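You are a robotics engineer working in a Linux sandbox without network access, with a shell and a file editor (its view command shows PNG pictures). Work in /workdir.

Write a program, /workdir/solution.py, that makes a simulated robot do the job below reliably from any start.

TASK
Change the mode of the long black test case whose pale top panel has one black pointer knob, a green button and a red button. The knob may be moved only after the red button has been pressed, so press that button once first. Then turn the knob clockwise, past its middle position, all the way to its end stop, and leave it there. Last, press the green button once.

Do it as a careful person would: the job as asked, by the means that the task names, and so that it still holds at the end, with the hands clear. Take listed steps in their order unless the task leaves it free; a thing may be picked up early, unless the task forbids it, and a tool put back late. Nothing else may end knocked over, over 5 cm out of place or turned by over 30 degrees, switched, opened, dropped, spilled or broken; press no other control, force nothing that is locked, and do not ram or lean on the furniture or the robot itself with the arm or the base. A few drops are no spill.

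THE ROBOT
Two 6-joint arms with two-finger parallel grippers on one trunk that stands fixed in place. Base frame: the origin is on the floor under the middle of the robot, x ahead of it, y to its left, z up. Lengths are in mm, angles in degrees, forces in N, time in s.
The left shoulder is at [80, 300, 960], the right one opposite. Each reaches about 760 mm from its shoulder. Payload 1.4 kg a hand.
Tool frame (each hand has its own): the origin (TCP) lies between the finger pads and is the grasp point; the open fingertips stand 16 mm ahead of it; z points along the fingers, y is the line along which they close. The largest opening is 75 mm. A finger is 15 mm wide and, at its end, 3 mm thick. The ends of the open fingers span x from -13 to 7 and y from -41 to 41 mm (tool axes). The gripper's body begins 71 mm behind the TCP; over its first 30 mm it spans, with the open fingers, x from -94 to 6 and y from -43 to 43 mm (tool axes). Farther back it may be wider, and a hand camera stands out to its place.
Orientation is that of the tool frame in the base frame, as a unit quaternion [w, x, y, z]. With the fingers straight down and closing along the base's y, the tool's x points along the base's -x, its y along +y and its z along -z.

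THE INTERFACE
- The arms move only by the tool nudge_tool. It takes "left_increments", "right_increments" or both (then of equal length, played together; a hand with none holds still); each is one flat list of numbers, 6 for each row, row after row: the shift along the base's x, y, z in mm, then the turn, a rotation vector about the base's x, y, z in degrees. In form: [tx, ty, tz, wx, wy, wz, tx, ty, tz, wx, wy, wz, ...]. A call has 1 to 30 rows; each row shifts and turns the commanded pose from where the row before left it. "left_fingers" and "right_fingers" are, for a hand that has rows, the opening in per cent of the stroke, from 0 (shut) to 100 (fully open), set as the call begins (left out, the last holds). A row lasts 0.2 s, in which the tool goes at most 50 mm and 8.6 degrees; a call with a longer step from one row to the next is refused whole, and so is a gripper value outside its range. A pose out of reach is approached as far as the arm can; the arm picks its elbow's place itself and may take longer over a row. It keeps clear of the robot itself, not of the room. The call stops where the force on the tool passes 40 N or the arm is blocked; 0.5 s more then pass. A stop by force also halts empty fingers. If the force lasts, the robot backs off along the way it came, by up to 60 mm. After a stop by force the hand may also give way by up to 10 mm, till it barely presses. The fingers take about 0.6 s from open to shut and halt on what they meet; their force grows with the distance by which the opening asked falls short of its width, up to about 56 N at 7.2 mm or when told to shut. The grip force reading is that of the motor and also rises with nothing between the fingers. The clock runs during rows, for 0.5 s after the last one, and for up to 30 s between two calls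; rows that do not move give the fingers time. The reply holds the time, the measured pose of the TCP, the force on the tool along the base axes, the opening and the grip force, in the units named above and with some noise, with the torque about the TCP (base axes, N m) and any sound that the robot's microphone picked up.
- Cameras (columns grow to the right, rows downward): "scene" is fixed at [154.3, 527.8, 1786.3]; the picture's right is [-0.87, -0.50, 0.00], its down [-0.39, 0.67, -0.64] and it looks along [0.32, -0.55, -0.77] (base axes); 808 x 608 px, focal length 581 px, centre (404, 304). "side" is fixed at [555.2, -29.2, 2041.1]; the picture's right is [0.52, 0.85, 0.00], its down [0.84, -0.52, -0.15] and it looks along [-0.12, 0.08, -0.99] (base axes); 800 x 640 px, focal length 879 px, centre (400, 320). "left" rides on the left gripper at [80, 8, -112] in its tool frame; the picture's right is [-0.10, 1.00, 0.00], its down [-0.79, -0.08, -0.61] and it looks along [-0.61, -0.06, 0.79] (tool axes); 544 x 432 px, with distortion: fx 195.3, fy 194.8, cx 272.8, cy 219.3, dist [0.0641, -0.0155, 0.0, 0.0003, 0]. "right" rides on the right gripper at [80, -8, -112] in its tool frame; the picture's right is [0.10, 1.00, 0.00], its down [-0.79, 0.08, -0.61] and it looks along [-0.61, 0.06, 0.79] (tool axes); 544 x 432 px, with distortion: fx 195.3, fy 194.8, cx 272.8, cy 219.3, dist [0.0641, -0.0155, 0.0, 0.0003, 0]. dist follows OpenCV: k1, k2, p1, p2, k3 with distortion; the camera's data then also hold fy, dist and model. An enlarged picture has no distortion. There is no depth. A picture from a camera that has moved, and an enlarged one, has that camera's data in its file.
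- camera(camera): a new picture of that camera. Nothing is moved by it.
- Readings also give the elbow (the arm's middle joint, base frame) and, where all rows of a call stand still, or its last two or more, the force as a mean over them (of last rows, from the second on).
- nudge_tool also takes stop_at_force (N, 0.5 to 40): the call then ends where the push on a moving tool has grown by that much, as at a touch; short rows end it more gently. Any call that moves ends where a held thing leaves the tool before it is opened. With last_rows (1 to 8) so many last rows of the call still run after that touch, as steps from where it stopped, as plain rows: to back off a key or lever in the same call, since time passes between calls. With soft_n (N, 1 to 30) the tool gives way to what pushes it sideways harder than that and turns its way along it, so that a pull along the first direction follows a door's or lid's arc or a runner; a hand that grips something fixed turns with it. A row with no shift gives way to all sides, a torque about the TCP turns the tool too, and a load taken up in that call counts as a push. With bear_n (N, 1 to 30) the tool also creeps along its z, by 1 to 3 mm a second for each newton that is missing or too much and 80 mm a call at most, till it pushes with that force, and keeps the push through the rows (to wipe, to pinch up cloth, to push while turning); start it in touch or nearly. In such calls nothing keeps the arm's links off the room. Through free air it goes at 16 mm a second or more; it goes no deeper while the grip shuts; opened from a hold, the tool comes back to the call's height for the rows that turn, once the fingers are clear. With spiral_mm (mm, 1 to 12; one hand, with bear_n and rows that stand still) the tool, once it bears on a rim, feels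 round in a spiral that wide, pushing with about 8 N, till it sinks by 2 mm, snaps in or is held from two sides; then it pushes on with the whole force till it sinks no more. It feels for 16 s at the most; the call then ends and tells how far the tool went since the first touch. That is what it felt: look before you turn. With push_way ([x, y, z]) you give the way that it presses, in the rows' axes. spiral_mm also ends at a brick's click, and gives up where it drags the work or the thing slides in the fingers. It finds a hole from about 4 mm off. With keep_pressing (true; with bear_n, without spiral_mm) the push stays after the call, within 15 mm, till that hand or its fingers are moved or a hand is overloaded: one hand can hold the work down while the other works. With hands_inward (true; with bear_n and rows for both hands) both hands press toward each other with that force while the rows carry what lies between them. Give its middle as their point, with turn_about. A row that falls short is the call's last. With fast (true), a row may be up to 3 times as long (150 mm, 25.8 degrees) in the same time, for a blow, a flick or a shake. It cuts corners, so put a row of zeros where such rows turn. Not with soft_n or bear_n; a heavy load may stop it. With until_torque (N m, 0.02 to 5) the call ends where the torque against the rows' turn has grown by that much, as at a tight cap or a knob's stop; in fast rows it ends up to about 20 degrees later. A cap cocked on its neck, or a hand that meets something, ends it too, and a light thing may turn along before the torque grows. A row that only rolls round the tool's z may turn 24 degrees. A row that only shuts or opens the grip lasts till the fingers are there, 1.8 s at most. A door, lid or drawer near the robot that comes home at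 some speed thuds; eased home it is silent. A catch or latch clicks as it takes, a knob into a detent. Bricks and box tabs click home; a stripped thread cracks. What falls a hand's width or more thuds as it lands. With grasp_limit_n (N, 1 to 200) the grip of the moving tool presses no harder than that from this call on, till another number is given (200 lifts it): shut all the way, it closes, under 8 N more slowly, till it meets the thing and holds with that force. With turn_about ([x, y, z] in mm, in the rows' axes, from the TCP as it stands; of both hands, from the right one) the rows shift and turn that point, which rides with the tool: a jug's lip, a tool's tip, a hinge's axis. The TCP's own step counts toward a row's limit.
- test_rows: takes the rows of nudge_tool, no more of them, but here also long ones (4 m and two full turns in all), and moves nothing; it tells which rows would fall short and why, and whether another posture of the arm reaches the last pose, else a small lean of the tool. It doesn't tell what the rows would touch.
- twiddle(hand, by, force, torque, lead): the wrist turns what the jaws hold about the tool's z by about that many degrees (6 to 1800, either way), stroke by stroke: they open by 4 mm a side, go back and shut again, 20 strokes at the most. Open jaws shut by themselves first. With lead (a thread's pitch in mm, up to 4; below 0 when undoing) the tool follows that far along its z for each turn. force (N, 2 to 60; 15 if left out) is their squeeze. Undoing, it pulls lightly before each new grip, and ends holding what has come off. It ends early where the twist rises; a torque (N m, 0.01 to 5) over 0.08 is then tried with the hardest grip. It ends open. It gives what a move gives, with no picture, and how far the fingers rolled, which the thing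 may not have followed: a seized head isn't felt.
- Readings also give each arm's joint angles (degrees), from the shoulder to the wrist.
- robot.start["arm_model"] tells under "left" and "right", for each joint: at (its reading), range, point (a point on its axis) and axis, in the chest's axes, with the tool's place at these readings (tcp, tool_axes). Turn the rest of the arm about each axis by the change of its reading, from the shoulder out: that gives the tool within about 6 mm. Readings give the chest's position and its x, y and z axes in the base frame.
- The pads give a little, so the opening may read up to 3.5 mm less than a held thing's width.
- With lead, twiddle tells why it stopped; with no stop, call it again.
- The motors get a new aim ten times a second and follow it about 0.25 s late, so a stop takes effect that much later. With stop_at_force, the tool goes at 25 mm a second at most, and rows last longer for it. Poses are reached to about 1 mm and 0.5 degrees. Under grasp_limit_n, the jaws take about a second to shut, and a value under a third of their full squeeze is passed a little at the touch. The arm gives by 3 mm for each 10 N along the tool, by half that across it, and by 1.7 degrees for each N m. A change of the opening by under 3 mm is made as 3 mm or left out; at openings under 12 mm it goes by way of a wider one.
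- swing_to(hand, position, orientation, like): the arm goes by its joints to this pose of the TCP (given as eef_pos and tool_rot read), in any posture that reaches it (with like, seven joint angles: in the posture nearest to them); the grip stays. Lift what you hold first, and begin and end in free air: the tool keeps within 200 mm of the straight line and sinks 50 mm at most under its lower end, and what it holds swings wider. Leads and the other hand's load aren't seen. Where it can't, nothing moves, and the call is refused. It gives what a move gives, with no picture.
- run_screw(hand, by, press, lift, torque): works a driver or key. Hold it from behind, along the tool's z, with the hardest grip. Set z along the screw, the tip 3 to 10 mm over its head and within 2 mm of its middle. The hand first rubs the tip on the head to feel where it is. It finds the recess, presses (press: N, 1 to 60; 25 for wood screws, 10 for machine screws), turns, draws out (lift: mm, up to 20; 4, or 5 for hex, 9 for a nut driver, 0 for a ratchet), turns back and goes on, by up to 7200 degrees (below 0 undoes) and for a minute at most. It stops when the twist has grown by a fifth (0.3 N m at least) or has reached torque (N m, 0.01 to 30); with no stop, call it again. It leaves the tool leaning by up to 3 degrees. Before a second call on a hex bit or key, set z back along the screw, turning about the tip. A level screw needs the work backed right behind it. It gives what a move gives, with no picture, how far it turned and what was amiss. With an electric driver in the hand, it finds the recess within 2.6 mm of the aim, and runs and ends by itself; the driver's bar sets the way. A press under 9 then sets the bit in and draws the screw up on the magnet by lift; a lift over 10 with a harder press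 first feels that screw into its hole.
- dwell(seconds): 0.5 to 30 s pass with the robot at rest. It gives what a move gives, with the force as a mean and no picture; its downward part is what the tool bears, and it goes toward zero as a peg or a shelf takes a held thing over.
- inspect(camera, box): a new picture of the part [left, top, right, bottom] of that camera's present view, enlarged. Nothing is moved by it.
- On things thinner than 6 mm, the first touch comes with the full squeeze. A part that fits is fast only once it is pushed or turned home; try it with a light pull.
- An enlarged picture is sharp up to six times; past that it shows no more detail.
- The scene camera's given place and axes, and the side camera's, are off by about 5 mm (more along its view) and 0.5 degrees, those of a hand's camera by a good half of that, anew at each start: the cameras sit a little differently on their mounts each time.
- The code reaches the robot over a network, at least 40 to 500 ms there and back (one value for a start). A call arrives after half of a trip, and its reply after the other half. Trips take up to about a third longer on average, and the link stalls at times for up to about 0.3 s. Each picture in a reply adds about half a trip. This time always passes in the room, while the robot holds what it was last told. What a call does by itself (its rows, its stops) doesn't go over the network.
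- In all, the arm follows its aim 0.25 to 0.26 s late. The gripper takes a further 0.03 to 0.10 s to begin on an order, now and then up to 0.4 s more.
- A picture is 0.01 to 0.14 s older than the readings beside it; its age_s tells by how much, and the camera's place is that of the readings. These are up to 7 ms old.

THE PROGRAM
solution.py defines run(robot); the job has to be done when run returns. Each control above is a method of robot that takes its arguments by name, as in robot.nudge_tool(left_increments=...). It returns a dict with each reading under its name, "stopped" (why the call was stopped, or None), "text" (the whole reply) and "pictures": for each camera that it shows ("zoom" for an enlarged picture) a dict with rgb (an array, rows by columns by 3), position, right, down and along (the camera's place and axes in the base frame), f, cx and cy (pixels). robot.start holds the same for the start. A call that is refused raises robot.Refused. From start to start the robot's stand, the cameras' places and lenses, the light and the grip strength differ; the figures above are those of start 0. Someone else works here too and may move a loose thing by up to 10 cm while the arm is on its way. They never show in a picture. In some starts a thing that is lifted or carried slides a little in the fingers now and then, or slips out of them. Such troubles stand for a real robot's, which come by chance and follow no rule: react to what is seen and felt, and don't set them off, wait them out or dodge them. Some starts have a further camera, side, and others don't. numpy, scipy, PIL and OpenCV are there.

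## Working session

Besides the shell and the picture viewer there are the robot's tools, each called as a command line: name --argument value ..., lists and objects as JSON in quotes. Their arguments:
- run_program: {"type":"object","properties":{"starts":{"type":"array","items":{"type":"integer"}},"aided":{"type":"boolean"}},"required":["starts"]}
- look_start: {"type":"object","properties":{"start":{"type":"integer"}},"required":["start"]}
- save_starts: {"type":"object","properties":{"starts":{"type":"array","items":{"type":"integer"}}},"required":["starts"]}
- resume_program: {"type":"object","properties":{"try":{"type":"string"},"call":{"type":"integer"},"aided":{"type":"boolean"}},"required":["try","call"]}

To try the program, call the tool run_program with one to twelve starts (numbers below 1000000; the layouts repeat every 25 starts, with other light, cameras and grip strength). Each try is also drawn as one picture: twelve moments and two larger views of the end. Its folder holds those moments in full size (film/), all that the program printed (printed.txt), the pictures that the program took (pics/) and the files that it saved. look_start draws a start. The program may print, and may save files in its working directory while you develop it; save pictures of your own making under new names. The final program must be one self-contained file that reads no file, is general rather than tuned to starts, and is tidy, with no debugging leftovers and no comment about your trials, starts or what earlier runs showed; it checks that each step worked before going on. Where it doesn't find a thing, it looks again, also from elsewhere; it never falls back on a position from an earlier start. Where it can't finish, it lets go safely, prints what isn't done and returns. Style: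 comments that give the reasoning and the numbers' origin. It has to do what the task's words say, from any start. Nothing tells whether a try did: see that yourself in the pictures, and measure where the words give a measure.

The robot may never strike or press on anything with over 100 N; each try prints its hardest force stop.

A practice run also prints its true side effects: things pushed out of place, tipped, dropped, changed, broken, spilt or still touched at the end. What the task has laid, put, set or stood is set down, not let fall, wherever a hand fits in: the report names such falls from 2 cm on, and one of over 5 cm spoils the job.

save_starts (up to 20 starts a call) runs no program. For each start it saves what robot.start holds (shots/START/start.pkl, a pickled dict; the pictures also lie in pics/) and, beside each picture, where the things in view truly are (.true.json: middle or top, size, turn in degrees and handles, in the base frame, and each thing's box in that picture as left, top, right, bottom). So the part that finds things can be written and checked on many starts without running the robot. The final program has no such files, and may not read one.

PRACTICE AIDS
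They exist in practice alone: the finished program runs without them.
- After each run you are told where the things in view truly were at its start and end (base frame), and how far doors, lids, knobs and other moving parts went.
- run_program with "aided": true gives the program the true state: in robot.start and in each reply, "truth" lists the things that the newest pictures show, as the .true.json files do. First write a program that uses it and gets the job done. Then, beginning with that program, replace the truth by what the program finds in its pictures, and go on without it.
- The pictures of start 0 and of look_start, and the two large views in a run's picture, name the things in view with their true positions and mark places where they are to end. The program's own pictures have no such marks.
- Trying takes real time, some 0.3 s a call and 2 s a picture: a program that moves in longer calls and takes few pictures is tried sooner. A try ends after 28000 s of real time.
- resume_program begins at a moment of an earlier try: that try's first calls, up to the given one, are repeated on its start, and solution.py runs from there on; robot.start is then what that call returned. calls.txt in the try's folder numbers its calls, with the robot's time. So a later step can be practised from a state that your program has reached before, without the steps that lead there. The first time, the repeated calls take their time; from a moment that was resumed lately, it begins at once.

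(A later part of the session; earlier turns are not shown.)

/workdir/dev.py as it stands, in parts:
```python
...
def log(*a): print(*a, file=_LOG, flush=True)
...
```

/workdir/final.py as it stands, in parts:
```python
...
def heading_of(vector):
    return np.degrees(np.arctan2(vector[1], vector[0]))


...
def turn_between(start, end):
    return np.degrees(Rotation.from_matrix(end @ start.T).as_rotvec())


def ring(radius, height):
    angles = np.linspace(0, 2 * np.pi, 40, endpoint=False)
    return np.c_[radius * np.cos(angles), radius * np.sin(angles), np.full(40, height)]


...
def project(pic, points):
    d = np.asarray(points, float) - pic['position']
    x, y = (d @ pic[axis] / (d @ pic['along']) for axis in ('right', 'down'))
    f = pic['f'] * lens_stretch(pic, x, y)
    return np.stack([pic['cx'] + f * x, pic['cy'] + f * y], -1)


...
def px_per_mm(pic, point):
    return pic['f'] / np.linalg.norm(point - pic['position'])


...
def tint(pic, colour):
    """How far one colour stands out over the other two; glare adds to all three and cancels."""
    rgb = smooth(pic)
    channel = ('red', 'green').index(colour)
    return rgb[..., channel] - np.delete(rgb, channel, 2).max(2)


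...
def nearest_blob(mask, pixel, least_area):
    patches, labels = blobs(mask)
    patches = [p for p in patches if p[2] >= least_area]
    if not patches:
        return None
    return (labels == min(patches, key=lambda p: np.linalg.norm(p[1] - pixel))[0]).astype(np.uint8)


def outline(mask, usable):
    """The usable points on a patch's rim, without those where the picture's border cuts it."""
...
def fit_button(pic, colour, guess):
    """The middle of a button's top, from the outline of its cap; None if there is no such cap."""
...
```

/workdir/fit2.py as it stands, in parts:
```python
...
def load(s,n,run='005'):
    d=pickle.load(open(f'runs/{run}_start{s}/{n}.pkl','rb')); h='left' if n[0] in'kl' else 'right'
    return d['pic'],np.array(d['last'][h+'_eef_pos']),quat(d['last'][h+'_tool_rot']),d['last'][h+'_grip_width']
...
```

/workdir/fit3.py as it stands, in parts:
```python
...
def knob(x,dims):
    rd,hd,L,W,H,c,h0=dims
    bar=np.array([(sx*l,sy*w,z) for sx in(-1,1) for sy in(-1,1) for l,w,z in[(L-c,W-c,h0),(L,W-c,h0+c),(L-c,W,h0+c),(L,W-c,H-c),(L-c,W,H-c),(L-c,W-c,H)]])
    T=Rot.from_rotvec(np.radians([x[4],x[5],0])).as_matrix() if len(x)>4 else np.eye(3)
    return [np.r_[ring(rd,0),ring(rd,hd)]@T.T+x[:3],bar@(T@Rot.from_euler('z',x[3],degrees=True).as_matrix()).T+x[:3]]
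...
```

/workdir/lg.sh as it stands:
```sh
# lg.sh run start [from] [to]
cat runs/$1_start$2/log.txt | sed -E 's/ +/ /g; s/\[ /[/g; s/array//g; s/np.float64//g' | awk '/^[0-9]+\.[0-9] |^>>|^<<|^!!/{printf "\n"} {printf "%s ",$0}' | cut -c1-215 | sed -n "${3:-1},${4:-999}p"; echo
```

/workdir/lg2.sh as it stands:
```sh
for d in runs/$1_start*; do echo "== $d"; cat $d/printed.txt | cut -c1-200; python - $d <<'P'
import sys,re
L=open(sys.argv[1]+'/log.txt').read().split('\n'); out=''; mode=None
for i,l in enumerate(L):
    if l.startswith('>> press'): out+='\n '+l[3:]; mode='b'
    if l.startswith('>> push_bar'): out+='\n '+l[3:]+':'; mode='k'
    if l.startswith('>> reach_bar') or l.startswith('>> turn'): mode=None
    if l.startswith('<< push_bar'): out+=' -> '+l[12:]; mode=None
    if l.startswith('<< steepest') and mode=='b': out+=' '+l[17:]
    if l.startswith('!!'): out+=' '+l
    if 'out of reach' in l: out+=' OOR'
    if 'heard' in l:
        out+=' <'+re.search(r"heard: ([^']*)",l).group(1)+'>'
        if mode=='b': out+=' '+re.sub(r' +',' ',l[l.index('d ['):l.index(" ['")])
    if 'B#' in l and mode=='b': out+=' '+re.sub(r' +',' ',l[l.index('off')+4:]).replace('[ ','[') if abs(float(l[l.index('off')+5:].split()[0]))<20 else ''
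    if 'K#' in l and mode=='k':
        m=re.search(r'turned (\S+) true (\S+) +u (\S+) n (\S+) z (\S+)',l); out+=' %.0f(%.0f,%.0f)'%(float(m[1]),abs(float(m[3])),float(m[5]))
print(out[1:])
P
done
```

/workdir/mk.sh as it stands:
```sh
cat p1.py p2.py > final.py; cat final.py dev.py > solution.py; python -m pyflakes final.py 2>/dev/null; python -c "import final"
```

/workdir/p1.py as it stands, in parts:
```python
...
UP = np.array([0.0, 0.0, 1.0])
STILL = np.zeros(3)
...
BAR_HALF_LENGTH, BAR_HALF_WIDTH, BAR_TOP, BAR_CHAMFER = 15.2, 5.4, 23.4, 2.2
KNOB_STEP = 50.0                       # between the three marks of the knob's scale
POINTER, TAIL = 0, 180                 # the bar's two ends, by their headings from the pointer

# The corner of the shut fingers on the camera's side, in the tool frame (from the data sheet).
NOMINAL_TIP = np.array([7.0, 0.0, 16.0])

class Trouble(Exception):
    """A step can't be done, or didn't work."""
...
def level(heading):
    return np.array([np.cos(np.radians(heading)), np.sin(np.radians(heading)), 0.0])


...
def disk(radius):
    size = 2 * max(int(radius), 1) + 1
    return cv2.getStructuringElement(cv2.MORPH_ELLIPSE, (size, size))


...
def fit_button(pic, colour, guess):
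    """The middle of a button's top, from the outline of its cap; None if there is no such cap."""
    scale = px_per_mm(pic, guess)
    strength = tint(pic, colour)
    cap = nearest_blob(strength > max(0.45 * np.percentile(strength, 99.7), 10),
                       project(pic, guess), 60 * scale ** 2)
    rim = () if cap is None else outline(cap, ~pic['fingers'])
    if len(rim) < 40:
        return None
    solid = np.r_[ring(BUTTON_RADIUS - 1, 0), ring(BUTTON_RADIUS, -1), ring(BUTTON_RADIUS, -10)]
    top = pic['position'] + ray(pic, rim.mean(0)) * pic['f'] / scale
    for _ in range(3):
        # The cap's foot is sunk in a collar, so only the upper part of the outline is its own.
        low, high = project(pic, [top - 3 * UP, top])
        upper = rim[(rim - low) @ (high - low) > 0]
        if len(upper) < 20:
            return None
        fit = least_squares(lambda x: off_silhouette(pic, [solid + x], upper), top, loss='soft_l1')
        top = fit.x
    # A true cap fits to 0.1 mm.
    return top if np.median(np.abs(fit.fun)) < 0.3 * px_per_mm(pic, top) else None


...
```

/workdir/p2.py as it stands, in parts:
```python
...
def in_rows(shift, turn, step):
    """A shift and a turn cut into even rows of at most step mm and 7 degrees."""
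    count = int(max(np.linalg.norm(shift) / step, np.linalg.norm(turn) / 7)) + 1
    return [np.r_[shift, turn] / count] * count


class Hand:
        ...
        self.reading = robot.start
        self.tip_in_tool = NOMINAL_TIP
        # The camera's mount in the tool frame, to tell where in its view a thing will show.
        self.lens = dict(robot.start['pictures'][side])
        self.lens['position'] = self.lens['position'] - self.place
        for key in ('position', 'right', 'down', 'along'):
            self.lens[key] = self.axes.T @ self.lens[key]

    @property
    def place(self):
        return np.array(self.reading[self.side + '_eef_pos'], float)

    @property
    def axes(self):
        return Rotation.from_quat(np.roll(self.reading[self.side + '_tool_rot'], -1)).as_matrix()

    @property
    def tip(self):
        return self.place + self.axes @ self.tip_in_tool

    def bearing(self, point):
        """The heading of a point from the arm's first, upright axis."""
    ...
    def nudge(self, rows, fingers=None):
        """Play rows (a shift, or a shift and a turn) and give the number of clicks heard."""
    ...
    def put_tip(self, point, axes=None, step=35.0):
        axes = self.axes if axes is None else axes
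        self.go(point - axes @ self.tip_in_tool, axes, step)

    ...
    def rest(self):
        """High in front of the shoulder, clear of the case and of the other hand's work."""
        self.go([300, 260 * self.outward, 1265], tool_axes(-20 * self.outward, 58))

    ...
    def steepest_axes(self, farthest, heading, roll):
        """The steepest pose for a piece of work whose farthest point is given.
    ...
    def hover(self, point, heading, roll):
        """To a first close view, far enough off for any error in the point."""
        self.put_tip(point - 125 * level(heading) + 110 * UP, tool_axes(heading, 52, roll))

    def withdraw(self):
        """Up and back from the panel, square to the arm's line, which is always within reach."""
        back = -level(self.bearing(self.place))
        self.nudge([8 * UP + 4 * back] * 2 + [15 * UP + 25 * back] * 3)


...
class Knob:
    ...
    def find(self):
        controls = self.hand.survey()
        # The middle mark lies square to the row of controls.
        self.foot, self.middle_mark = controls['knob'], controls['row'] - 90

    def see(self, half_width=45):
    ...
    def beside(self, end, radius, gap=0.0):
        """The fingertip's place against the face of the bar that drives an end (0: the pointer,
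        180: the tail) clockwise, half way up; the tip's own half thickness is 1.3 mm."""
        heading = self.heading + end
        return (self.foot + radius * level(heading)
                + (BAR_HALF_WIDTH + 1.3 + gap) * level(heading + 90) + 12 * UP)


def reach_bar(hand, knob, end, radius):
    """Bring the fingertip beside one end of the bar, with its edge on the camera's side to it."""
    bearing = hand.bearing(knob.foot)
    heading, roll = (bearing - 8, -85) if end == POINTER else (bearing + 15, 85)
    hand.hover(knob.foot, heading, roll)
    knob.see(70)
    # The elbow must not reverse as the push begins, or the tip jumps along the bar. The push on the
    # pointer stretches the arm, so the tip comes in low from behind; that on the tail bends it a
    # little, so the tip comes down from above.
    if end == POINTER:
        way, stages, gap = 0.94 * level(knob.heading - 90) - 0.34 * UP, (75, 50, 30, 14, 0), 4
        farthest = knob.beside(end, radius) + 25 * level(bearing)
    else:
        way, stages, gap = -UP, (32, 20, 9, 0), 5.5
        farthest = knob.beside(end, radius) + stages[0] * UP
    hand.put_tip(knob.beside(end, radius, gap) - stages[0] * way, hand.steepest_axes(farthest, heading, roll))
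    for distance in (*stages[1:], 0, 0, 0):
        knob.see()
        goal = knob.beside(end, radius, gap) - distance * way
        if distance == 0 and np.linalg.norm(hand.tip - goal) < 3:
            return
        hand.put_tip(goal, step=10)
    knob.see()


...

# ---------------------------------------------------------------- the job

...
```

```bash
cd /workdir && cat > tw.py <<'E'
import pickle,sys,numpy as np
from final import *
np.set_printoptions(suppress=True,precision=1,linewidth=200)
d,a,b=sys.argv[1],int(sys.argv[2]),int(sys.argv[3])
R0=None
for i in range(a,b+1):
    p=pickle.load(open(f'runs/{d}/l{i:03d}.pkl','rb'))
    R=p['R']
    if R0 is None: R0=R
    z=R[:,2]
    print(i,'lean %.1f head %.1f'%(np.degrees(np.arccos(-z[2])),heading_of(z)),'turn',turn_between(R0,R),'in tool',R0.T@turn_between(R0,R))
E
python tw.py 013_start3 52 63; python tw.py 013_start3 102 112;python tw.py 013_start23 104 115; head -c 1500 runs/014_start3/calls.txt; grep -n "nudge" runs/014_start3/calls.txt | sed -n 30,34p | cut -c1-600
```

```text
52 lean 53.8 head -26.9 turn [0. 0. 0.] in tool [0. 0. 0.]
53 lean 53.6 head -26.4 turn [0.4 0.1 0.3] in tool [-0.3 -0.4  0.1]
54 lean 52.4 head -25.8 turn [1.1 1.1 0.7] in tool [-1.5 -0.7 -0.1]
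55 lean 51.6 head -25.7 turn [1.4 1.7 0.8] in tool [-2.3 -0.7 -0.1]
56 lean 50.8 head -25.5 turn [1.8 2.5 1. ] in tool [-3.1 -0.8 -0.2]
57 lean 49.9 head -25.2 turn [2.2 3.3 1.3] in tool [-4.1 -1.  -0.3]
58 lean 48.8 head -25.0 turn [2.7 4.2 1.4] in tool [-5.1 -1.  -0.4]
59 lean 48.0 head -24.8 turn [3.1 4.9 1.5] in tool [-5.9 -1.1 -0.5]
60 lean 46.9 head -24.2 turn [3.8 5.8 2. ] in tool [-7.  -1.5 -0.5]
61 lean 46.2 head -23.8 turn [4.3 6.4 2.1] in tool [-7.8 -1.6 -0.5]
62 lean 45.2 head -23.6 turn [4.7 7.3 2.3] in tool [-8.8 -1.7 -0.7]
63 lean 53.8 head -26.2 turn [ 0.4 -0.2  0.4] in tool [-0.1 -0.6  0.1]
102 lean 54.1 head -27.0 turn [0. 0. 0.] in tool [0. 0. 0.]
103 lean 53.8 head -26.4 turn [0.4 0.1 0.5] in tool [-0.3 -0.5 -0.1]
104 lean 52.8 head -26.0 turn [0.9 1.  0.7] in tool [-1.4 -0.7 -0.1]
105 lean 51.7 head -25.8 turn [1.4 2.  1. ] in tool [-2.5 -0.8 -0.3]
106 lean 50.9 head -25.5 turn [1.8 2.6 1.2] in tool [-3.2 -0.9 -0.3]
107 lean 50.2 head -25.1 turn [2.3 3.2 1.4] in tool [-4.  -1.1 -0.4]
108 lean 49.3 head -24.9 turn [2.7 4.  1.6] in tool [-4.9 -1.2 -0.5]
109 lean 49.0 head -24.3 turn [3.  4.2 2. ] in tool [-5.3 -1.6 -0.5]
110 lean 47.9 head -24.1 turn [3.6 5.2 2.1] in tool [-6.4 -1.7 -0.6]
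111 lean 50.7 head -23.3 turn [2.8 2.4 2.6] in tool [-3.7 -2.6 -0.4]
112 lean 55.1 head -26.3 turn [-0.2 -1.   0.6] in tool [ 0.9 -0.7 -0.1]
104 lean 46.8 head -5.4 turn [0. 0. 0.] in tool [0. 0. 0.]
105 lean 47.0 head -5.5 turn [-0.2 -0.2  0.2] in tool [-0.2 -0.1 -0.3]
106 lean 47.0 head -7.8 turn [-1.3 -0.  -1.2] in tool [-0.  -1.7 -0.1]
107 lean 47.4 head -9.7 turn [-2.2 -0.3 -2.3] in tool [-0.2 -3.2 -0. ]
108 lean 47.4 head -11.4 turn [-3.  -0.2 -3.2] in tool [-0.1 -4.4  0. ]
109 lean 47.6 head -12.9 turn [-3.7 -0.2 -4.2] in tool [-0.1 -5.6  0.2]
110 lean 47.5 head -14.7 turn [-4.5  0.1 -5.1] in tool [ 0.2 -6.8  0.2]
111 lean 47.7 head -16.3 turn [-5.3  0.1 -6. ] in tool [ 0.2 -8.   0.3]
112 lean 47.8 head -17.5 turn [-5.7  0.2 -6.8] in tool [ 0.3 -8.9  0.5]
113 lean 47.6 head -18.6 turn [-6.2  0.5 -7.5] in tool [ 0.6 -9.6  0.6]
114 lean 46.7 head -18.9 turn [-6.3  1.5 -7.4] in tool [ 1.6 -9.7  0.5]
115 lean 44.2 head -18.5 turn [-5.1  3.8 -7.3] in tool [ 4.  -8.8  1. ]
1 1.0 s nudge_tool
2 2.9 s nudge_tool
3 4.9 s nudge_tool
4 5.1 s inspect
5 7.0 s nudge_tool
6 7.2 s inspect
7 8.3 s nudge_tool
8 10.2 s nudge_tool
9 12.1 s nudge_tool
10 12.2 s inspect
11 14.2 s nudge_tool
12 14.3 s inspect
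13 14.5 s camera
14 18.4 s nudge_tool
15 18.5 s inspect
16 18.8 s inspect
17 20.3 s nudge_tool
18 20.5 s inspect
19 22.4 s nudge_tool
20 22.6 s inspect
21 23.7 s nudge_tool
22 23.9 s inspect
23 24.9 s nudge_tool
24 25.1 s inspect
25 28.0 s nudge_tool
26 29.7 s nudge_tool
27 31.3 s nudge_tool
28 34.8 s nudge_tool
29 35.0 s camera
30 38.4 s nudge_tool
31 38.6 s inspect
32 40.1 s nudge_tool
33 40.2 s inspect
34 41.7 s nudge_tool
35 41.8 s inspect
36 43.0 s nudge_tool
37 43.2 s inspect
38 44.4 s nudge_tool
39 44.6 s inspect
40 45.8 s nudge_tool
41 46.0 s inspect
42 47.0 s nudge_tool
43 47.1 s inspect
44 48.8 s nudge_tool
45 48.9 s inspect
46 50.6 s nudge_tool
47 50.7 s inspect
48 52.4 s nudge_tool
49 52.5 s inspect
50 54.2 s nudge_tool
51 54.3 s inspect
52 56.0 s nudge_tool
53 56.1 s inspect
54 57.8 s nudge_tool
55 57.9 s inspect
56 59.5 s nudge_tool
57 61.2 s nudge_tool
58 62.8 s nudge_tool
59 63.0 s inspect
60 66.2 s nudge_tool
61 66.3 s camera
62 69.6 s nudge_tool
63 69.8 s inspect
64 71.5 s nudge_tool
65 71.6 s inspect
66 73.0 s nudge_tool
67 73.2 s inspect
68 74.2 s nudge_tool
69 74.3 s inspect
70 75.4 s nudge_tool
71 75.5 s inspect
72 77.4 s nudge_tool
73 77.5 s inspect
74 79.2 s nudge_tool
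75 79.3 s inspect
76 81.0 s nudge_tool
77 81.2 s inspect
78 82.854:54 57.8 s nudge_tool
56:56 59.5 s nudge_tool
57:57 61.2 s nudge_tool
58:58 62.8 s nudge_tool
60:60 66.2 s nudge_tool
```

```bash
cd /workdir && sh lg.sh 014 3 | awk '/>> press green/{c++} c==1' | head -30; cat > tb.py <<'E'
import pickle,sys,glob,numpy as np,cv2
from final import *
np.set_printoptions(suppress=True,precision=1,linewidth=200)
ims=[]
col=sys.argv[1]
for f in sys.argv[2:]:
    p=pickle.load(open(f,'rb')); pic=p['pic']
    top=fit_button(pic,col,p['guess'])
    im=pic['rgb'].copy()
    scale = px_per_mm(pic, p['guess']); strength=tint(pic,col)
    cap = nearest_blob(strength > max(0.45 * np.percentile(strength, 99.7), 10), project(pic, p['guess']), 60 * scale ** 2)
    for x,y in outline(cap,~pic['fingers']).astype(int): im[y,x]=(255,0,255)
    if top is not None:
        for x,y in project(pic,ring(10,-1)+top).astype(int): cv2.circle(im,(x,y),1,(255,255,0),-1)
    print(f,top,im.shape)
    ims.append(np.vstack([im,np.repeat(np.clip(strength*3+30,0,255).astype(np.uint8)[...,None],3,2)]))
h=min(i.shape[0] for i in ims)
out=np.hstack([i[:h] for i in ims]); s=1800/out.shape[1]
cv2.imwrite('m1.png',cv2.resize(out,None,fx=s,fy=s,interpolation=cv2.INTER_AREA)[...,::-1])
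E
python tb.py green runs/014_start3/r05[6-9].pkl
```

```text
>> press green 
>> survey 
<< survey {'red': ([579.8, -79.1, 1096.1]), 'green': ([580.7, -19.1, 1096.1]), 'knob': ([589.7, 120.9, 1086.1]), 'row': (90.02740348044952)} 
137.3 r d [171.8 156. -42.3] got [167. 153.1 -42.2] F [-2.4, -1.4, -2.6] el 58.5   B#54 red [575.9 -77.7 1068.6] moved [-3.9 1.4 -27.6] off [-98.2 -19.2 140. ]  B#55 green [581.1 -10.9 1065. ] moved [0.4 8.2 -31.1] 
>> steepest_axes 38.34982850169483 -85 
<< steepest_axes lean 48 
139.3 r d [68.9 58.7 -82.5] got [66.8 59.6 -83.6] F [-7.0, -4.1, -5.4] el 55.0   B#56 green [582.4 -17.9 1075.8] moved [1.3 -7. 10.8] off [-37.9 -19.5 49.1] 
141.2 r d [37.6 19.5 -17.2] got [36.7 21.2 -13.8] F [-5.7, -4.1, -3.5] el 42.7   B#57 green [582.4 -19.7 1079.5] moved [0.1 -1.8 3.7] off [-1.2 3.5 31.5] 
142.4 r d [1.2 -3.5 -11.5] got [3.7 -0.1 -19.3] F [11.5, 7.1, 6.4] el 47.7   B#58 green [587.5 -8.1 1070.3] moved [5.1 11.5 -9.2] off [-2.5 -8.1 21.5] 
143.7 r d [2.5 8.1 -8.5] got [2.1 4.5 -2. ] F [6.9, 3.6, 4.5] el 49.0   B#59 green [583.2 -17.9 1080.3] moved [-4.2 -9.8 10.1] off [3.8 6.2 9.4] 
144.8 r d [-3.8 -6.2 -1. ] got [-1.1 -2.3 -4.3] F [6.7, 4.3, 3.5] el 52.4  
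145.7 r d [-2.8 -3.9 -1. ] got [-2.7 -3.3 -0. ] F [7.5, 5.0, 5.2] el 55.2  
148.5 r d [-12.8 -10.7 -57.1] got [2. -3.4 -5.7] F [3.2, 2.1, 6.4] el 67.3 ['heard: click'] 
150.2 r d [4.9 3.8 84. ] got [-12.4 -5.8 36.3] F [-4.7, -2.0, -4.2] el 49.2  
151.8 r d [-73.7 -38.1 61. ] got [-68.9 -38.1 60.6] F [6.5, 2.9, 5.2] el 54.8  
155.3 r d [-195.7 -182.6 74.9] got [-195.6 -184.7 77.7] F [-0.6, 2.1, -5.2] el 60.4  

runs/014_start3/r056.pkl [ 582.4  -17.9 1075.8] (435, 544, 3)
runs/014_start3/r057.pkl [ 582.4  -19.7 1079.5] (435, 544, 3)
runs/014_start3/r058.pkl [ 587.5   -8.1 1070.3] (435, 544, 3)
runs/014_start3/r059.pkl [ 583.2  -17.9 1080.3] (435, 544, 3)
```

View /workdir/m1.png

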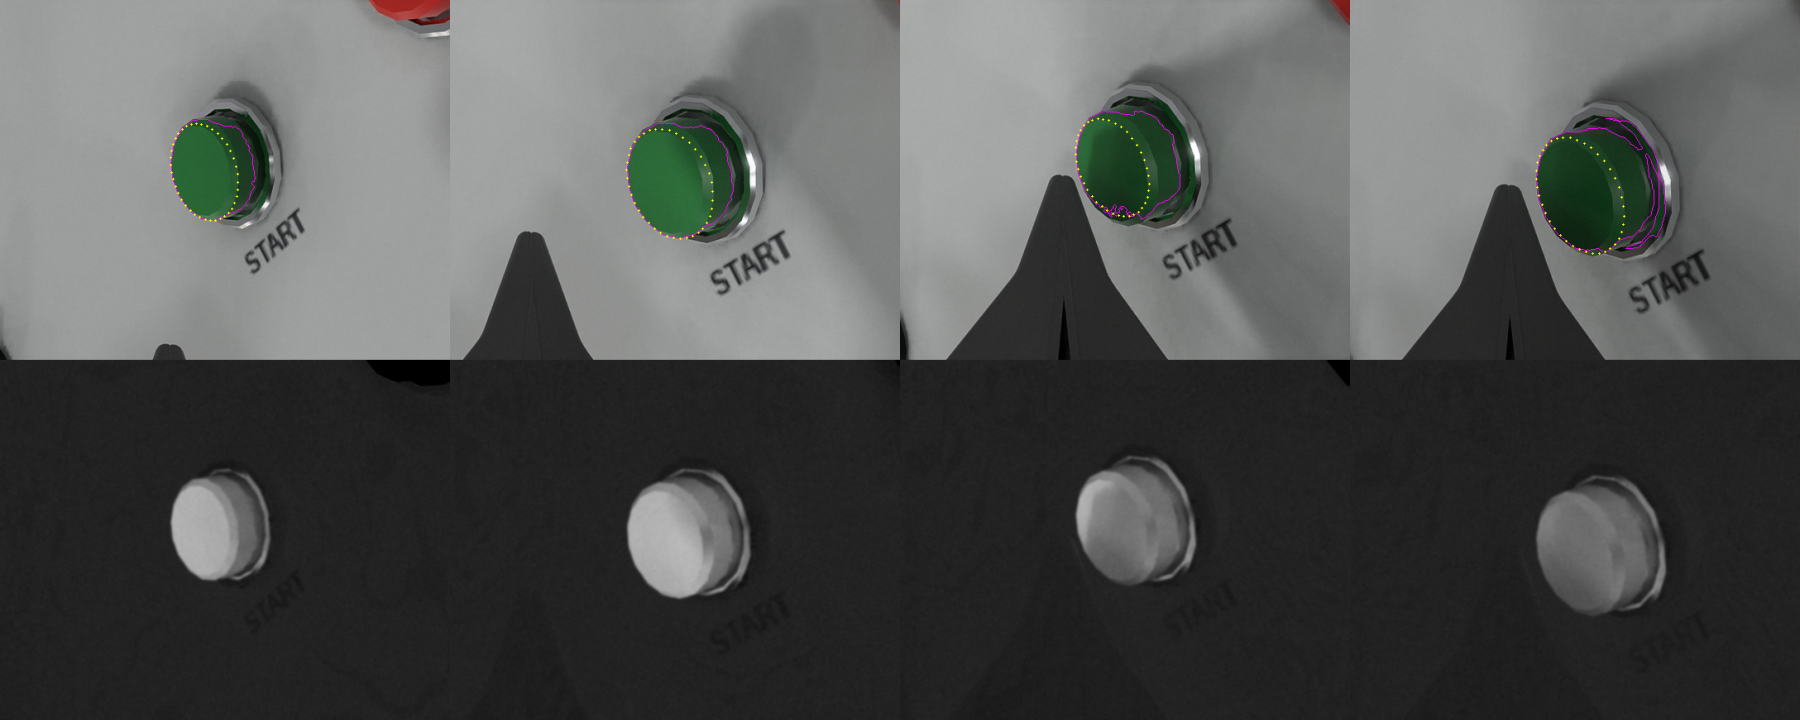

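```bash
cd /workdir && python - <<'E'
import re
s=open('p1.py').read()
old=s[s.index("    strength = tint(pic, colour)\n    cap = nearest_blob"):s.index("    rim = () if cap is None")]
new='''    strength = tint(pic, colour)
    strength -= np.median(strength)    # the panel's own cast
    # The edge is half way from the panel to the cap right beside it, which may lie in shadow.
    limit = np.maximum(cv2.dilate(strength, disk(3)) / 2, max(0.2 * np.percentile(strength, 99.7), 6))
    coloured = cv2.morphologyEx((strength > limit).astype(np.uint8), cv2.MORPH_CLOSE, disk(2))
    cap = nearest_blob(coloured, project(pic, guess), 60 * scale ** 2)
'''
open('p1.py','w').write(s.replace(old,new))
E
cp final.py old_final.py; sh mk.sh; cat > tb2.py <<'E'
import pickle,sys,glob,re,numpy as np
import final as new, old_final as old
np.set_printoptions(suppress=True,precision=1,linewidth=200)
for d in sorted(glob.glob('runs/01[2-9]_start*')):
    L=open(d+'/log.txt').read()
    seq={'red':[],'green':[]}
    for blk in L.split('>> press ')[1:]:
        col=blk.split()[0]
        looks=[(int(n),c) for n,c in re.findall(r'B#(\d+) (\w+)',blk) if c==col]
        res={}
        for m in (old,new):
            r=[]
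            for n,c in looks:
                p=pickle.load(open(f'{d}/r{n:03d}.pkl','rb')); t=m.fit_button(p['pic'],c,p['guess'])
                r.append(np.nan if t is None else t[2])
            res[m]=np.array(r)
        print(d[5:],col,'old',res[old]-res[new][2],'new',res[new]-res[new][2])
E
python tb2.py
```

```text
012_start0 red old [ 4.8  0.9 -0.5 -0.2  1.2  1.5] new [5.9 2.  0.  0.9 1.6 2.2]
012_start1 red old [ 2.1 -0.1 -0.6  0.1  0.7] new [3.1 1.  0.  0.8 1.3]
012_start2 red old [-0.7 -0.6 -0.6 -0.7 -0.4 -2.  -2.9] new [ 0.3  0.4  0.  -0.1  0.5  0.7  0.5]
012_start2 red old [-0.6 -0.6 -0.6 -0.5 -0. ] new [0.4 0.3 0.  0.2 0.6]
012_start2 green old [-0.6 -0.5 -0.5 -0.1  0.3  0.1] new [-0.   0.5  0.   0.3  1.   0.8]
013_start0 red old [ 4.7  0.9 -0.8  0.7] new [5.7 2.  0.  1.2]
013_start1 red old [ 2.6  0.5 -0.8  1.1] new [3.9 1.6 0.  1.5]
013_start1 green old [-0.  -0.8 -0.8] new [1.8 0.5 0. ]
013_start16 red old [ 1.9 -0.3 -0.6  0.2] new [3.3 0.5 0.  0.8]
013_start16 green old [ 1.4 -0.2 -0.5  0.2  0.3] new [2.  0.7 0.  1.4 1.3]
013_start23 red old [ 7.9  0.5 -0.6 -0.5  0.5] new [9.3 1.7 0.  0.3 1.4]
013_start23 green old [ 6.7  0.5 -0.9 -1. ] new [8.1 1.8 0.  0.7]
013_start3 red old [-11.9  -4.7  -0.8  -0.7] new [-10.3  -3.4   0.    2.3]
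013_start4 red old [-10.6  -4.1  -1.1  -0.1  -0.7] new [-8.  -2.3  0.   0.7  0.2]
013_start4 green old [-11.5  -4.2  -1.2  -1.4  -1.3  -1.2] new [-9.  -2.3  0.   0.   0.   0.2]
014_start0 red old [ 5.   0.7 -0.7 -0. ] new [5.8 1.9 0.  1. ]
014_start0 green old [ 3.6  1.2 -0.6] new [4.5 2.1 0. ]
014_start23 red old [ 8.6  1.7 -0.8  0.   0.3  0.7] new [9.8 2.8 0.  0.9 1.2 1.5]
014_start23 green old [ 6.6  0.3 -1.3 -0.6] new [8.5 1.8 0.  2.2]
014_start3 red old [-11.6  -4.4  -0.8  -0.9  -1.9] new [-10.6  -3.3   0.    0.8   0.7]
014_start3 green old [-15.8  -5.   -1.3 -10.5  -0.5] new [-13.3  -3.5   0.    0.1   1. ]
014_start4 red old [-10.2  -3.2  -1.2  -0.3] new [-7.6 -1.6  0.   0.7]
014_start4 green old [-12.9  -4.9  -1.3] new [-9.3 -2.8  0. ]
```

```bash
cd /workdir && python - <<'E'
s=open('p2.py').read()
a=s.index("def reach_bar("); b=s.index("# ---------------------------------------------------------------- the job")
new='''def bar_pose(hand, knob, end):
    """The heading and roll that turn the finger's edge on the camera's side to an end of the bar."""
    bearing = hand.bearing(knob.foot)
    return (bearing - 8, -85) if end == POINTER else (bearing + 15, 85)


def reach_bar(hand, knob, end, radius):
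    """Bring the fingertip beside one end of the bar, a few millimetres short of touching it."""
    heading, roll = bar_pose(hand, knob, end)
    hand.hover(knob.foot, heading, roll)
    knob.see(70)
    # The elbow must not reverse as the push begins, or the tip jumps along the bar. The push on the
    # pointer stretches the arm, so the tip comes in low from behind; that on the tail bends it a
    # little, so the tip comes down from above.
    if end == POINTER:
        way, stages, gap = 0.94 * level(knob.heading - 90) - 0.34 * UP, (75, 50, 30, 14, 0), 4
        farthest = knob.beside(end, radius) + 25 * level(hand.bearing(knob.foot))
    else:
        way, stages, gap = -UP, (32, 20, 9, 0), 5.5
        farthest = knob.beside(end, radius) + stages[0] * UP
    axes = hand.steepest_axes(farthest, heading, roll)
    hand.put_tip(knob.beside(end, radius, gap) - stages[0] * way, axes)
    for distance in (*stages[1:], 0, 0, 0):
        knob.see()
        goal = knob.beside(end, radius, gap) - distance * way
        if distance == 0 and np.linalg.norm(hand.tip - goal) < 3:
            return
        hand.put_tip(goal, step=10)
    knob.see()


def push_bar(hand, knob, end, radius, goal):
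    """Push an end of the bar till the knob has turned to the goal: 'there', 'stuck' or 'slipped'.

    The arm is a spring of about 0.2 N per mm sideways, and its force reading is drowned in the
    elbow's friction. So the aim is led ahead of the touch, square to the bar's face, by 6 mm more
    each time that the picture shows the knob holding: from 5 N for a light knob to 20 N at most.
    """
    radial, lean = level(hand.bearing(knob.foot)), hand.lean
    aim, twist = hand.tip, np.zeros(3)
    trim = -FIRST_SLIDE * level(knob.heading + end)
    lead, moved = 0, 0.0
    try:
        while lead < 100:
            lead += 6 if moved < 8 else 1
            # Along its own line the arm gives less than half as much, and there its tip dips.
            way = level(knob.heading + end - 90)
            give = way + (way @ radial) * (0.3 * UP - 0.55 * radial)
            step = knob.beside(end, radius) + lead * give + trim - aim
            # The load folds the wrist down, and the elbow straightens in its place. Past 6 degrees
            # the fold is made good, lest the arm run out of reach.
            turn = max(lean - 6 - hand.lean, 0) * level(heading_of(hand.axes[:, 2]) - 90)
            aim, twist = aim + step, twist + turn
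            hand.nudge(in_rows(step, turn, 6) + [STILL] * 2)

            off = hand.tip - knob.foot
            if np.hypot(*off[:2]) > BAR_HALF_LENGTH + 5 or off[2] > BAR_TOP:
                return 'slipped'
            before = knob.turned
            knob.see()
            moved = knob.turned - before
            if knob.turned > goal and (end == POINTER or lead >= 24):
                return 'there'
            # The face is slippery: where the tip creeps along it, the aim is trimmed against that.
            if moved < 8:
                creep = hand.tip - knob.beside(end, radius)
                trim -= 0.6 * (creep - (creep @ way) * way)
        return 'stuck'
    finally:
        # Take the lead off before lifting, so that the finger neither drags the bar nor springs on.
        away = 3 * level(knob.heading + end + 90)
        hand.nudge(in_rows(hand.tip + away - aim, -twist, 20) + [8 * UP - 2 * radial] * 3)


def turn_knob(hand, knob):
    """Turn the knob clockwise to its end stop: by the pointer to the middle, then by the tail.

    Past the middle the pointer's driving face is turned away from the robot, and before it the
    tail's.
    """
    # The pictures give the angle to 2 degrees; twice that short of a mark counts as on it.
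    middle, stop = KNOB_STEP - 4, 2 * KNOB_STEP - 4
    radius = {POINTER: 13.5, TAIL: 13.5}   # far out for leverage, with the whole tip still on the bar
    for _ in range(8):
        knob.find()
        began = knob.turned
        end, goal = (POINTER, middle) if began < middle - 4 else (TAIL, stop)
        reach_bar(hand, knob, end, radius[end] - FIRST_SLIDE)
        outcome = push_bar(hand, knob, end, radius[end], goal)
        hand.withdraw()
        if outcome == 'slipped':
            hand.hover(knob.foot, *bar_pose(hand, knob, end))
        knob.see(60)
        # It is at the stop if it stood there under a push. Where the tip slid off as it got there,
        # one more stroke makes sure.
        if knob.turned > stop and (outcome == 'there' or began > stop):
            return
        if knob.turned < goal:
            radius[end] = np.clip(radius[end] + (0.5 if outcome == 'stuck' else -1.5), 9.0, 14.5)
        hand.rest()
    raise Trouble(f'the knob stayed at {knob.turned:.0f} of its {2 * KNOB_STEP:.0f} degrees')


'''
s=s[:a]+new+s[b:]
s=s.replace('''    @property
    def tip(self):''','''    @property
    def lean(self):
        return np.degrees(np.arccos(-self.axes[2, 2]))

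    @property
    def tip(self):''')
open('p2.py','w').write(s)
s=open('p1.py').read()
s=s.replace('''
# The corner of the shut''','''
# As a push begins, the fingertip slides outward along the bar by about this much.
FIRST_SLIDE = 2.5

# The corner of the shut''')
open('p1.py','w').write(s)
E
sh mk.sh
```

```text
(no output)
```

run_program --starts '[0,3,23,33,34,35]' --aided true

```text
start 0: the program ran to its end; ended at 193 s after 199 calls; force stops 0; side effects: none; picture: runs/015_start0/film.png
truly, at the start (base frame, mm): loop injection set stop button middle [580.0, -80.0, 1097.0], slid to -0.0 (shut 0.0, open 3.0); loop injection set mode dial middle [590.0, 120.0, 1101.0], turned to 0.0 degrees (shut 0.0, open 100.0); loop injection set start button middle [580.0, -20.0, 1097.0], slid to -0.0 (shut 0.0, open 3.0); data card stand middle [400.0, -350.0, 944.0], turned -90.0 degrees; mica test capacitor middle [430.0, -650.0, 901.0], turned -90.0 degrees; mica test capacitor middle [500.0, -650.0, 901.0], turned -90.0 degrees; far console wide bay left door middle [369.0, 279.0, 470.0], turned to 0.0 degrees (shut 0.0, open 105.0)
truly, at the end (base frame, mm): loop injection set stop button middle [580.0, -80.0, 1097.0], slid to -0.0 (shut 0.0, open 3.0); loop injection set mode dial middle [590.0, 120.0, 1101.0], turned to 100.0 degrees (shut 0.0, open 100.0); loop injection set start button middle [580.0, -20.0, 1097.0], slid to -0.0 (shut 0.0, open 3.0); data card stand middle [400.0, -350.0, 944.0], turned -90.0 degrees
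truly, parts that move: loop injection set stop button slides from 0 (shut) to 3 (open) mm: -0 at the start, -0 to 3 on the way, -0 at the end; loop injection set mode dial turns from 0 (shut) to 100 (open) degrees: 0 at the start, 0 to 100 on the way, 100 at the end; loop injection set start button slides from 0 (shut) to 3 (open) mm: -0 at the start, -0 to 3 on the way, -0 at the end; far console wide bay left door turns from 0 (shut) to 105 (open) degrees: 0 at the start, 0 to 0 on the way, 0 at the end; loop injection set power switch turns from 0 (shut) to 50 (open) degrees: -0 at the start, -0 to -0 on the way, -0 at the end

start 3: the program ran to its end; ended at 155 s after 142 calls; force stops 0; side effects: none; picture: runs/015_start3/film.png
truly, at the start (base frame, mm): loop injection set stop button middle [580.0, -80.0, 1097.0], slid to -0.0 (shut 0.0, open 3.0); loop injection set mode dial middle [590.0, 120.0, 1101.0], turned to 0.0 degrees (shut 0.0, open 100.0); loop injection set start button middle [580.0, -20.0, 1097.0], slid to -0.0 (shut 0.0, open 3.0); data card stand middle [400.0, -350.0, 944.0], turned -90.0 degrees; mica test capacitor middle [430.0, -650.0, 901.0], turned -90.0 degrees; mica test capacitor middle [500.0, -650.0, 901.0], turned -90.0 degrees; far console wide bay left door middle [369.0, 279.0, 470.0], turned to 0.0 degrees (shut 0.0, open 105.0)
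truly, at the end (base frame, mm): loop injection set stop button middle [580.0, -80.0, 1097.0], slid to -0.0 (shut 0.0, open 3.0); loop injection set mode dial middle [590.0, 120.0, 1101.0], turned to 100.0 degrees (shut 0.0, open 100.0); loop injection set start button middle [580.0, -20.0, 1097.0], slid to -0.0 (shut 0.0, open 3.0); data card stand middle [400.0, -350.0, 944.0], turned -90.0 degrees
truly, parts that move: loop injection set stop button slides from 0 (shut) to 3 (open) mm: -0 at the start, -0 to 3 on the way, -0 at the end; loop injection set mode dial turns from 0 (shut) to 100 (open) degrees: 0 at the start, 0 to 100 on the way, 100 at the end; loop injection set start button slides from 0 (shut) to 3 (open) mm: -0 at the start, -0 to 3 on the way, -0 at the end; far console wide bay left door turns from 0 (shut) to 105 (open) degrees: 0 at the start, 0 to 0 on the way, 0 at the end; loop injection set power switch turns from 0 (shut) to 50 (open) degrees: -0 at the start, -0 to -0 on the way, -0 at the end

start 23: the program ran to its end; ended at 159 s after 150 calls; force stops 0; side effects: none; picture: runs/015_start23/film.png
truly, at the start (base frame, mm): loop injection set stop button middle [530.0, -80.0, 1097.0], slid to -0.0 (shut 0.0, open 3.0); loop injection set mode dial middle [540.0, 120.0, 1101.0], turned to 0.0 degrees (shut 0.0, open 100.0); loop injection set start button middle [530.0, -20.0, 1097.0], slid to -0.0 (shut 0.0, open 3.0); data card stand middle [350.0, -350.0, 944.0], turned -90.0 degrees; mica test capacitor middle [380.0, -650.0, 901.0], turned -90.0 degrees; mica test capacitor middle [450.0, -650.0, 901.0], turned -90.0 degrees; flight case lid middle [600.0, -600.0, 1110.0], turned -180.0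 degrees
truly, at the end (base frame, mm): loop injection set stop button middle [530.0, -80.0, 1097.0], slid to -0.0 (shut 0.0, open 3.0); loop injection set mode dial middle [540.0, 120.0, 1101.0], turned to 99.8 degrees (shut 0.0, open 100.0); loop injection set start button middle [530.0, -20.0, 1097.0], slid to -0.0 (shut 0.0, open 3.0); data card stand middle [350.0, -350.0, 944.0], turned -90.0 degrees; loop injection set middle [620.0, -80.0, 1007.0], turned -90.0 degrees; loop injection set power switch middle [715.0, -360.0, 1104.0], turned to -0.0 degrees (shut 0.0, open 50.0)
truly, parts that move: loop injection set stop button slides from 0 (shut) to 3 (open) mm: -0 at the start, -0 to 2.8 on the way, -0 at the end; loop injection set mode dial turns from 0 (shut) to 100 (open) degrees: 0 at the start, 0 to 100 on the way, 99.8 at the end; loop injection set start button slides from 0 (shut) to 3 (open) mm: -0 at the start, -0 to 3 on the way, -0 at the end; loop injection set power switch turns from 0 (shut) to 50 (open) degrees: -0 at the start, -0 to -0 on the way, -0 at the end

start 33: the program ran to its end; ended at 154 s after 99 calls; force stops 0; side effects: none; picture: runs/015_start33/film.png
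truly, at the start (base frame, mm): loop injection set stop button middle [530.0, -80.0, 1097.0], slid to -0.0 (shut 0.0, open 3.0); loop injection set mode dial middle [540.0, 120.0, 1101.0], turned to 0.0 degrees (shut 0.0, open 100.0); loop injection set start button middle [530.0, -20.0, 1097.0], slid to -0.0 (shut 0.0, open 3.0); data card stand middle [350.0, -350.0, 944.0], turned -90.0 degrees; mica test capacitor middle [380.0, -650.0, 901.0], turned -90.0 degrees; mica test capacitor middle [450.0, -650.0, 901.0], turned -90.0 degrees; flight case lid middle [600.0, -600.0, 1110.0], turned -180.0 degrees
truly, at the end (base frame, mm): loop injection set stop button middle [530.0, -80.0, 1097.0], slid to -0.0 (shut 0.0, open 3.0); loop injection set mode dial middle [540.0, 120.0, 1101.0], turned to 100.0 degrees (shut 0.0, open 100.0); loop injection set start button middle [530.0, -20.0, 1097.0], slid to -0.0 (shut 0.0, open 3.0); data card stand middle [350.0, -350.0, 944.0], turned -90.0 degrees
truly, parts that move: loop injection set stop button slides from 0 (shut) to 3 (open) mm: -0 at the start, -0 to 3 on the way, -0 at the end; loop injection set mode dial turns from 0 (shut) to 100 (open) degrees: 0 at the start, 0 to 100 on the way, 100 at the end; loop injection set start button slides from 0 (shut) to 3 (open) mm: -0 at the start, -0 to 3 on the way, -0 at the end; loop injection set power switch turns from 0 (shut) to 50 (open) degrees: -0 at the start, -0 to -0 on the way, -0 at the end

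start 34: the program ran to its end; ended at 108 s after 105 calls; force stops 0; side effects: none; picture: runs/015_start34/film.png
truly, at the start (base frame, mm): loop injection set stop button middle [580.0, -80.0, 1097.0], slid to -0.0 (shut 0.0, open 3.0); loop injection set mode dial middle [590.0, 120.0, 1101.0], turned to 0.0 degrees (shut 0.0, open 100.0); loop injection set start button middle [580.0, -20.0, 1097.0], slid to -0.0 (shut 0.0, open 3.0); data card stand middle [400.0, -350.0, 944.0], turned -90.0 degrees; mica test capacitor middle [430.0, -650.0, 901.0], turned -90.0 degrees; mica test capacitor middle [500.0, -650.0, 901.0], turned -90.0 degrees; far console wide bay left door middle [369.0, 279.0, 470.0], turned to 0.0 degrees (shut 0.0, open 105.0)
truly, at the end (base frame, mm): loop injection set stop button middle [580.0, -80.0, 1097.0], slid to -0.0 (shut 0.0, open 3.0); loop injection set mode dial middle [590.0, 120.0, 1101.0], turned to 100.0 degrees (shut 0.0, open 100.0); loop injection set start button middle [580.0, -20.0, 1097.0], slid to -0.0 (shut 0.0, open 3.0); data card stand middle [400.0, -350.0, 944.0], turned -90.0 degrees
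truly, parts that move: loop injection set stop button slides from 0 (shut) to 3 (open) mm: -0 at the start, -0 to 3 on the way, -0 at the end; loop injection set mode dial turns from 0 (shut) to 100 (open) degrees: 0 at the start, 0 to 100 on the way, 100 at the end; loop injection set start button slides from 0 (shut) to 3 (open) mm: -0 at the start, -0 to 3 on the way, -0 at the end; far console wide bay left door turns from 0 (shut) to 105 (open) degrees: 0 at the start, 0 to 0 on the way, 0 at the end; loop injection set power switch turns from 0 (shut) to 50 (open) degrees: -0 at the start, -0 to -0 on the way, -0 at the end

start 35: the program ran to its end; ended at 154 s after 130 calls; force stops 0; side effects: none; picture: runs/015_start35/film.png
truly, at the start (base frame, mm): loop injection set stop button middle [530.0, -30.0, 1097.0], slid to -0.0 (shut 0.0, open 3.0); loop injection set mode dial middle [540.0, 170.0, 1101.0], turned to 0.0 degrees (shut 0.0, open 100.0); loop injection set start button middle [530.0, 30.0, 1097.0], slid to -0.0 (shut 0.0, open 3.0); data card stand middle [350.0, -300.0, 944.0], turned -90.0 degrees; mica test capacitor middle [380.0, -600.0, 901.0], turned -90.0 degrees; mica test capacitor middle [450.0, -600.0, 901.0], turned -90.0 degrees; flight case lid middle [600.0, -550.0, 1110.0], turned -180.0 degrees
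truly, at the end (base frame, mm): loop injection set stop button middle [530.0, -30.0, 1097.0], slid to -0.0 (shut 0.0, open 3.0); loop injection set mode dial middle [540.0, 170.0, 1101.0], turned to 100.0 degrees (shut 0.0, open 100.0); loop injection set start button middle [530.0, 30.0, 1097.0], slid to -0.0 (shut 0.0, open 3.0); data card stand middle [350.0, -300.0, 944.0], turned -90.0 degrees; flight case lid middle [600.0, -550.0, 1110.0], turned -180.0 degrees; loop injection set power switch middle [715.0, -310.0, 1104.0], turned to -0.0 degrees (shut 0.0, open 50.0)
truly, parts that move: loop injection set stop button slides from 0 (shut) to 3 (open) mm: -0 at the start, -0 to 3 on the way, -0 at the end; loop injection set mode dial turns from 0 (shut) to 100 (open) degrees: 0 at the start, 0 to 100 on the way, 100 at the end; loop injection set start button slides from 0 (shut) to 3 (open) mm: -0 at the start, -0 to 3 on the way, -0 at the end; loop injection set power switch turns from 0 (shut) to 50 (open) degrees: -0 at the start, -0 to -0 on the way, -0 at the end
```

```bash
cd /workdir && sh lg2.sh 015 | cut -c1-330
```

```text
== runs/015_start0
 press red lean 52 [0.1 -2.2 30.1] [6. 3.2 11.3] [-0.1 1.2 10.5] <click> d [-13.6 -10. -62.5] got [ -3.1 -3.8 -13.4] F [2.8, 1.4, 7.6] el 70.8
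 push_bar 0 13.5 46.0: 0(13,14) 0(13,11) 0(12,11) 0(12,10) 1(12,10) 2(12,10) 2(12,10) 2(12,10) -> slipped
 push_bar 0 12.0 46.0: -> slipped
 push_bar 0 10.5 46.0: 24(9,11) 24(11,12) 24(12,10) 24(12,10) 24(12,10) 24(11,10) 24(11,11) <click> 56(10,12) -> there
 push_bar 180 13.5 96.0: 56(11,12) 56(11,12) 56(11,12) 56(11,12) 56(11,12) 56(11,12) 56(11,12) 62(10,12) 63(11,12) 65(11,12) 67(11,12) <click> -> slipped
 push_bar 180 13.5 96.0: 99(11,13) 99(10,12) 98(9,10) 98(9,10) -> there
 press green lean 56 [2.4 -0.8 34.3] [0. 0.5 10. ] <click> d [-12.7 -10.5 -62. ] got [ -3.2 -3.3 -12.9] F [2.9, 2.4, 6.0] el 70.5
== runs/015_start23
 press red lean 48 [1.4 2. 32.4] [0. 2.6 9.8] <click> d [-12.2 -10. -60.7] got [ -0.1 -2.8 -11.7] F [1.9, 0.7, 6.9] el 78.3
 push_bar 0 13.5 46.0: 0(11,16) 1(13,12) 1(10,11) 1(11,11) 1(11,10) 2(11,11) 2(10,10) 3(10,11) 3(11,11) 30(11,13) -> slipped
 push_bar 0 12.0 46.0: 34(9,8) <click> 49(7,13) -> there
 push_bar 180 13.5 96.0: 49(11,13) 49(11,13) 50(11,13) 50(11,13) 51(11,13) 51(11,13) 52(11,13) 52(11,13) 70(10,14) 73(10,13) 74(10,14) <click> 100(9,14) -> there OOR
 press green lean 50 [-1.9 2.8 30.4] [-2.4 3.7 12.1] <click> d [-11.9 -10.3 -60.9] got [ -0.8 -1.7 -11.2] F [1.4, 1.9, 6.4] el 72.6
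== runs/015_start3
 press red lean 48 [-2. -1.4 28. ] [1.8 0.6 26.7] <click> d [-14.7 -9.4 -56.8] got [ 2.1 -2.4 -5.9] F [3.1, 2.5, 6.3] el 75.9
 push_bar 0 13.5 46.0: -0(12,13) -0(13,11) -0(13,10) -0(13,12) 1(12,10) 1(12,10) 1(12,10) 2(12,10) 3(12,10) <click> -> slipped
 push_bar 180 13.5 96.0: 51(10,12) 51(9,11) 51(9,11) 51(9,11) 51(9,11) 51(10,12) 59(11,12) 60(12,12) 62(12,12) 73(12,12) <click> -> slipped
 push_bar 180 13.5 96.0: 98(10,8) 98(12,11) 98(12,14) 98(10,12) -> there
 press green lean 48 [-2.3 -1.9 27.8] [1.1 1.7 28.1] <click> d [ -1.1 -1.7 -15.1] got [ 2.3 0.9 -23. ] F [6.4, 2.7, 4.3] el 53.1 <click> d [-13.9 -11.5 -56.8] got [ 1. -3.8 -5.8] F [2.6, 2.1, 7.1] el 68.8
== runs/015_start33
 press red lean 48 [-0.1 -2.2 31.4] [4.1 1.4 17.9] [1.1 -0. 10.5] <click> d [-14.2 -9.6 -62.5] got [ -1.1 -2.8 -13.9] F [2.2, 1.1, 7.7] el 83.8
 push_bar 0 13.5 46.0: 0(12,14) 1(12,11) 1(11,11) 3(13,11) 23(12,11) <click> 56(13,13) -> there
 push_bar 180 13.5 96.0: 56(12,12) 56(12,11) 56(12,12) 61(12,12) <click> 98(11,11) -> there
 press green lean 48 [2.9 -4.5 32.7] [3.6 1.4 11.8] [-0.8 0.1 12.9] <click> d [-11.4 -10.9 -64.9] got [ 1.1 -1.1 -16. ] F [1.6, 0.7, 5.7] el 75.0
== runs/015_start34
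 press red lean 48 [2.6 1.9 34.1] <click> d [-15.3 -10.3 -59.3] got [ -3.8 -3.8 -10.3] F [1.9, 1.2, 6.0] el 68.7
 push_bar 0 13.5 46.0: 0(10,14) 0(11,12) 0(12,11) 1(13,12) 3(14,11) 4(14,11) 23(13,12) <click> 56(20,18) -> there
 push_bar 180 13.5 96.0: 56(11,11) 56(10,11) 56(10,11) 56(10,11) 56(11,10) 62(10,11) 66(10,11) <click> 97(11,12) -> there
 press green lean 52 [-1.2 0.6 32.9] [-0.6 1.3 9.4] <click> d [-12.1 -11.2 -61.4] got [ -2.8 -2. -12.6] F [-0.6, -0.1, 5.7] el 68.3
== runs/015_start35
 press red lean 48 [2.3 2.5 29.4] [2.9 4.3 9.8] [-1.7 0.1 13.6] <click> d [-10.7 -10.5 -65.6] got [ 0.8 -0.2 -17. ] F [3.0, 2.0, 7.4] el 71.8
 push_bar 0 13.5 46.0: -0(13,12) 0(13,12) 1(13,12) 2(13,12) 3(12,12) <click> 51(11,14) -> there
 push_bar 180 13.5 96.0: 50(10,11) 50(10,11) 50(10,10) 51(10,10) 52(10,11) 56(11,11) <click> -> slipped
 push_bar 180 13.5 96.0: 98(13,12) 98(12,15) 98(10,14) 98(8,10) -> there
 press green lean 54 [1.3 3. 35.7] [3.1 6.7 10.1] [-1.8 2.4 12.9] [-0.2 0.9 10.6] <click> d [-11.3 -12.3 -62.6] got [ -2.2 -3. -14.2] F [-1.4, 0.1, 3.0] el 75.1
```

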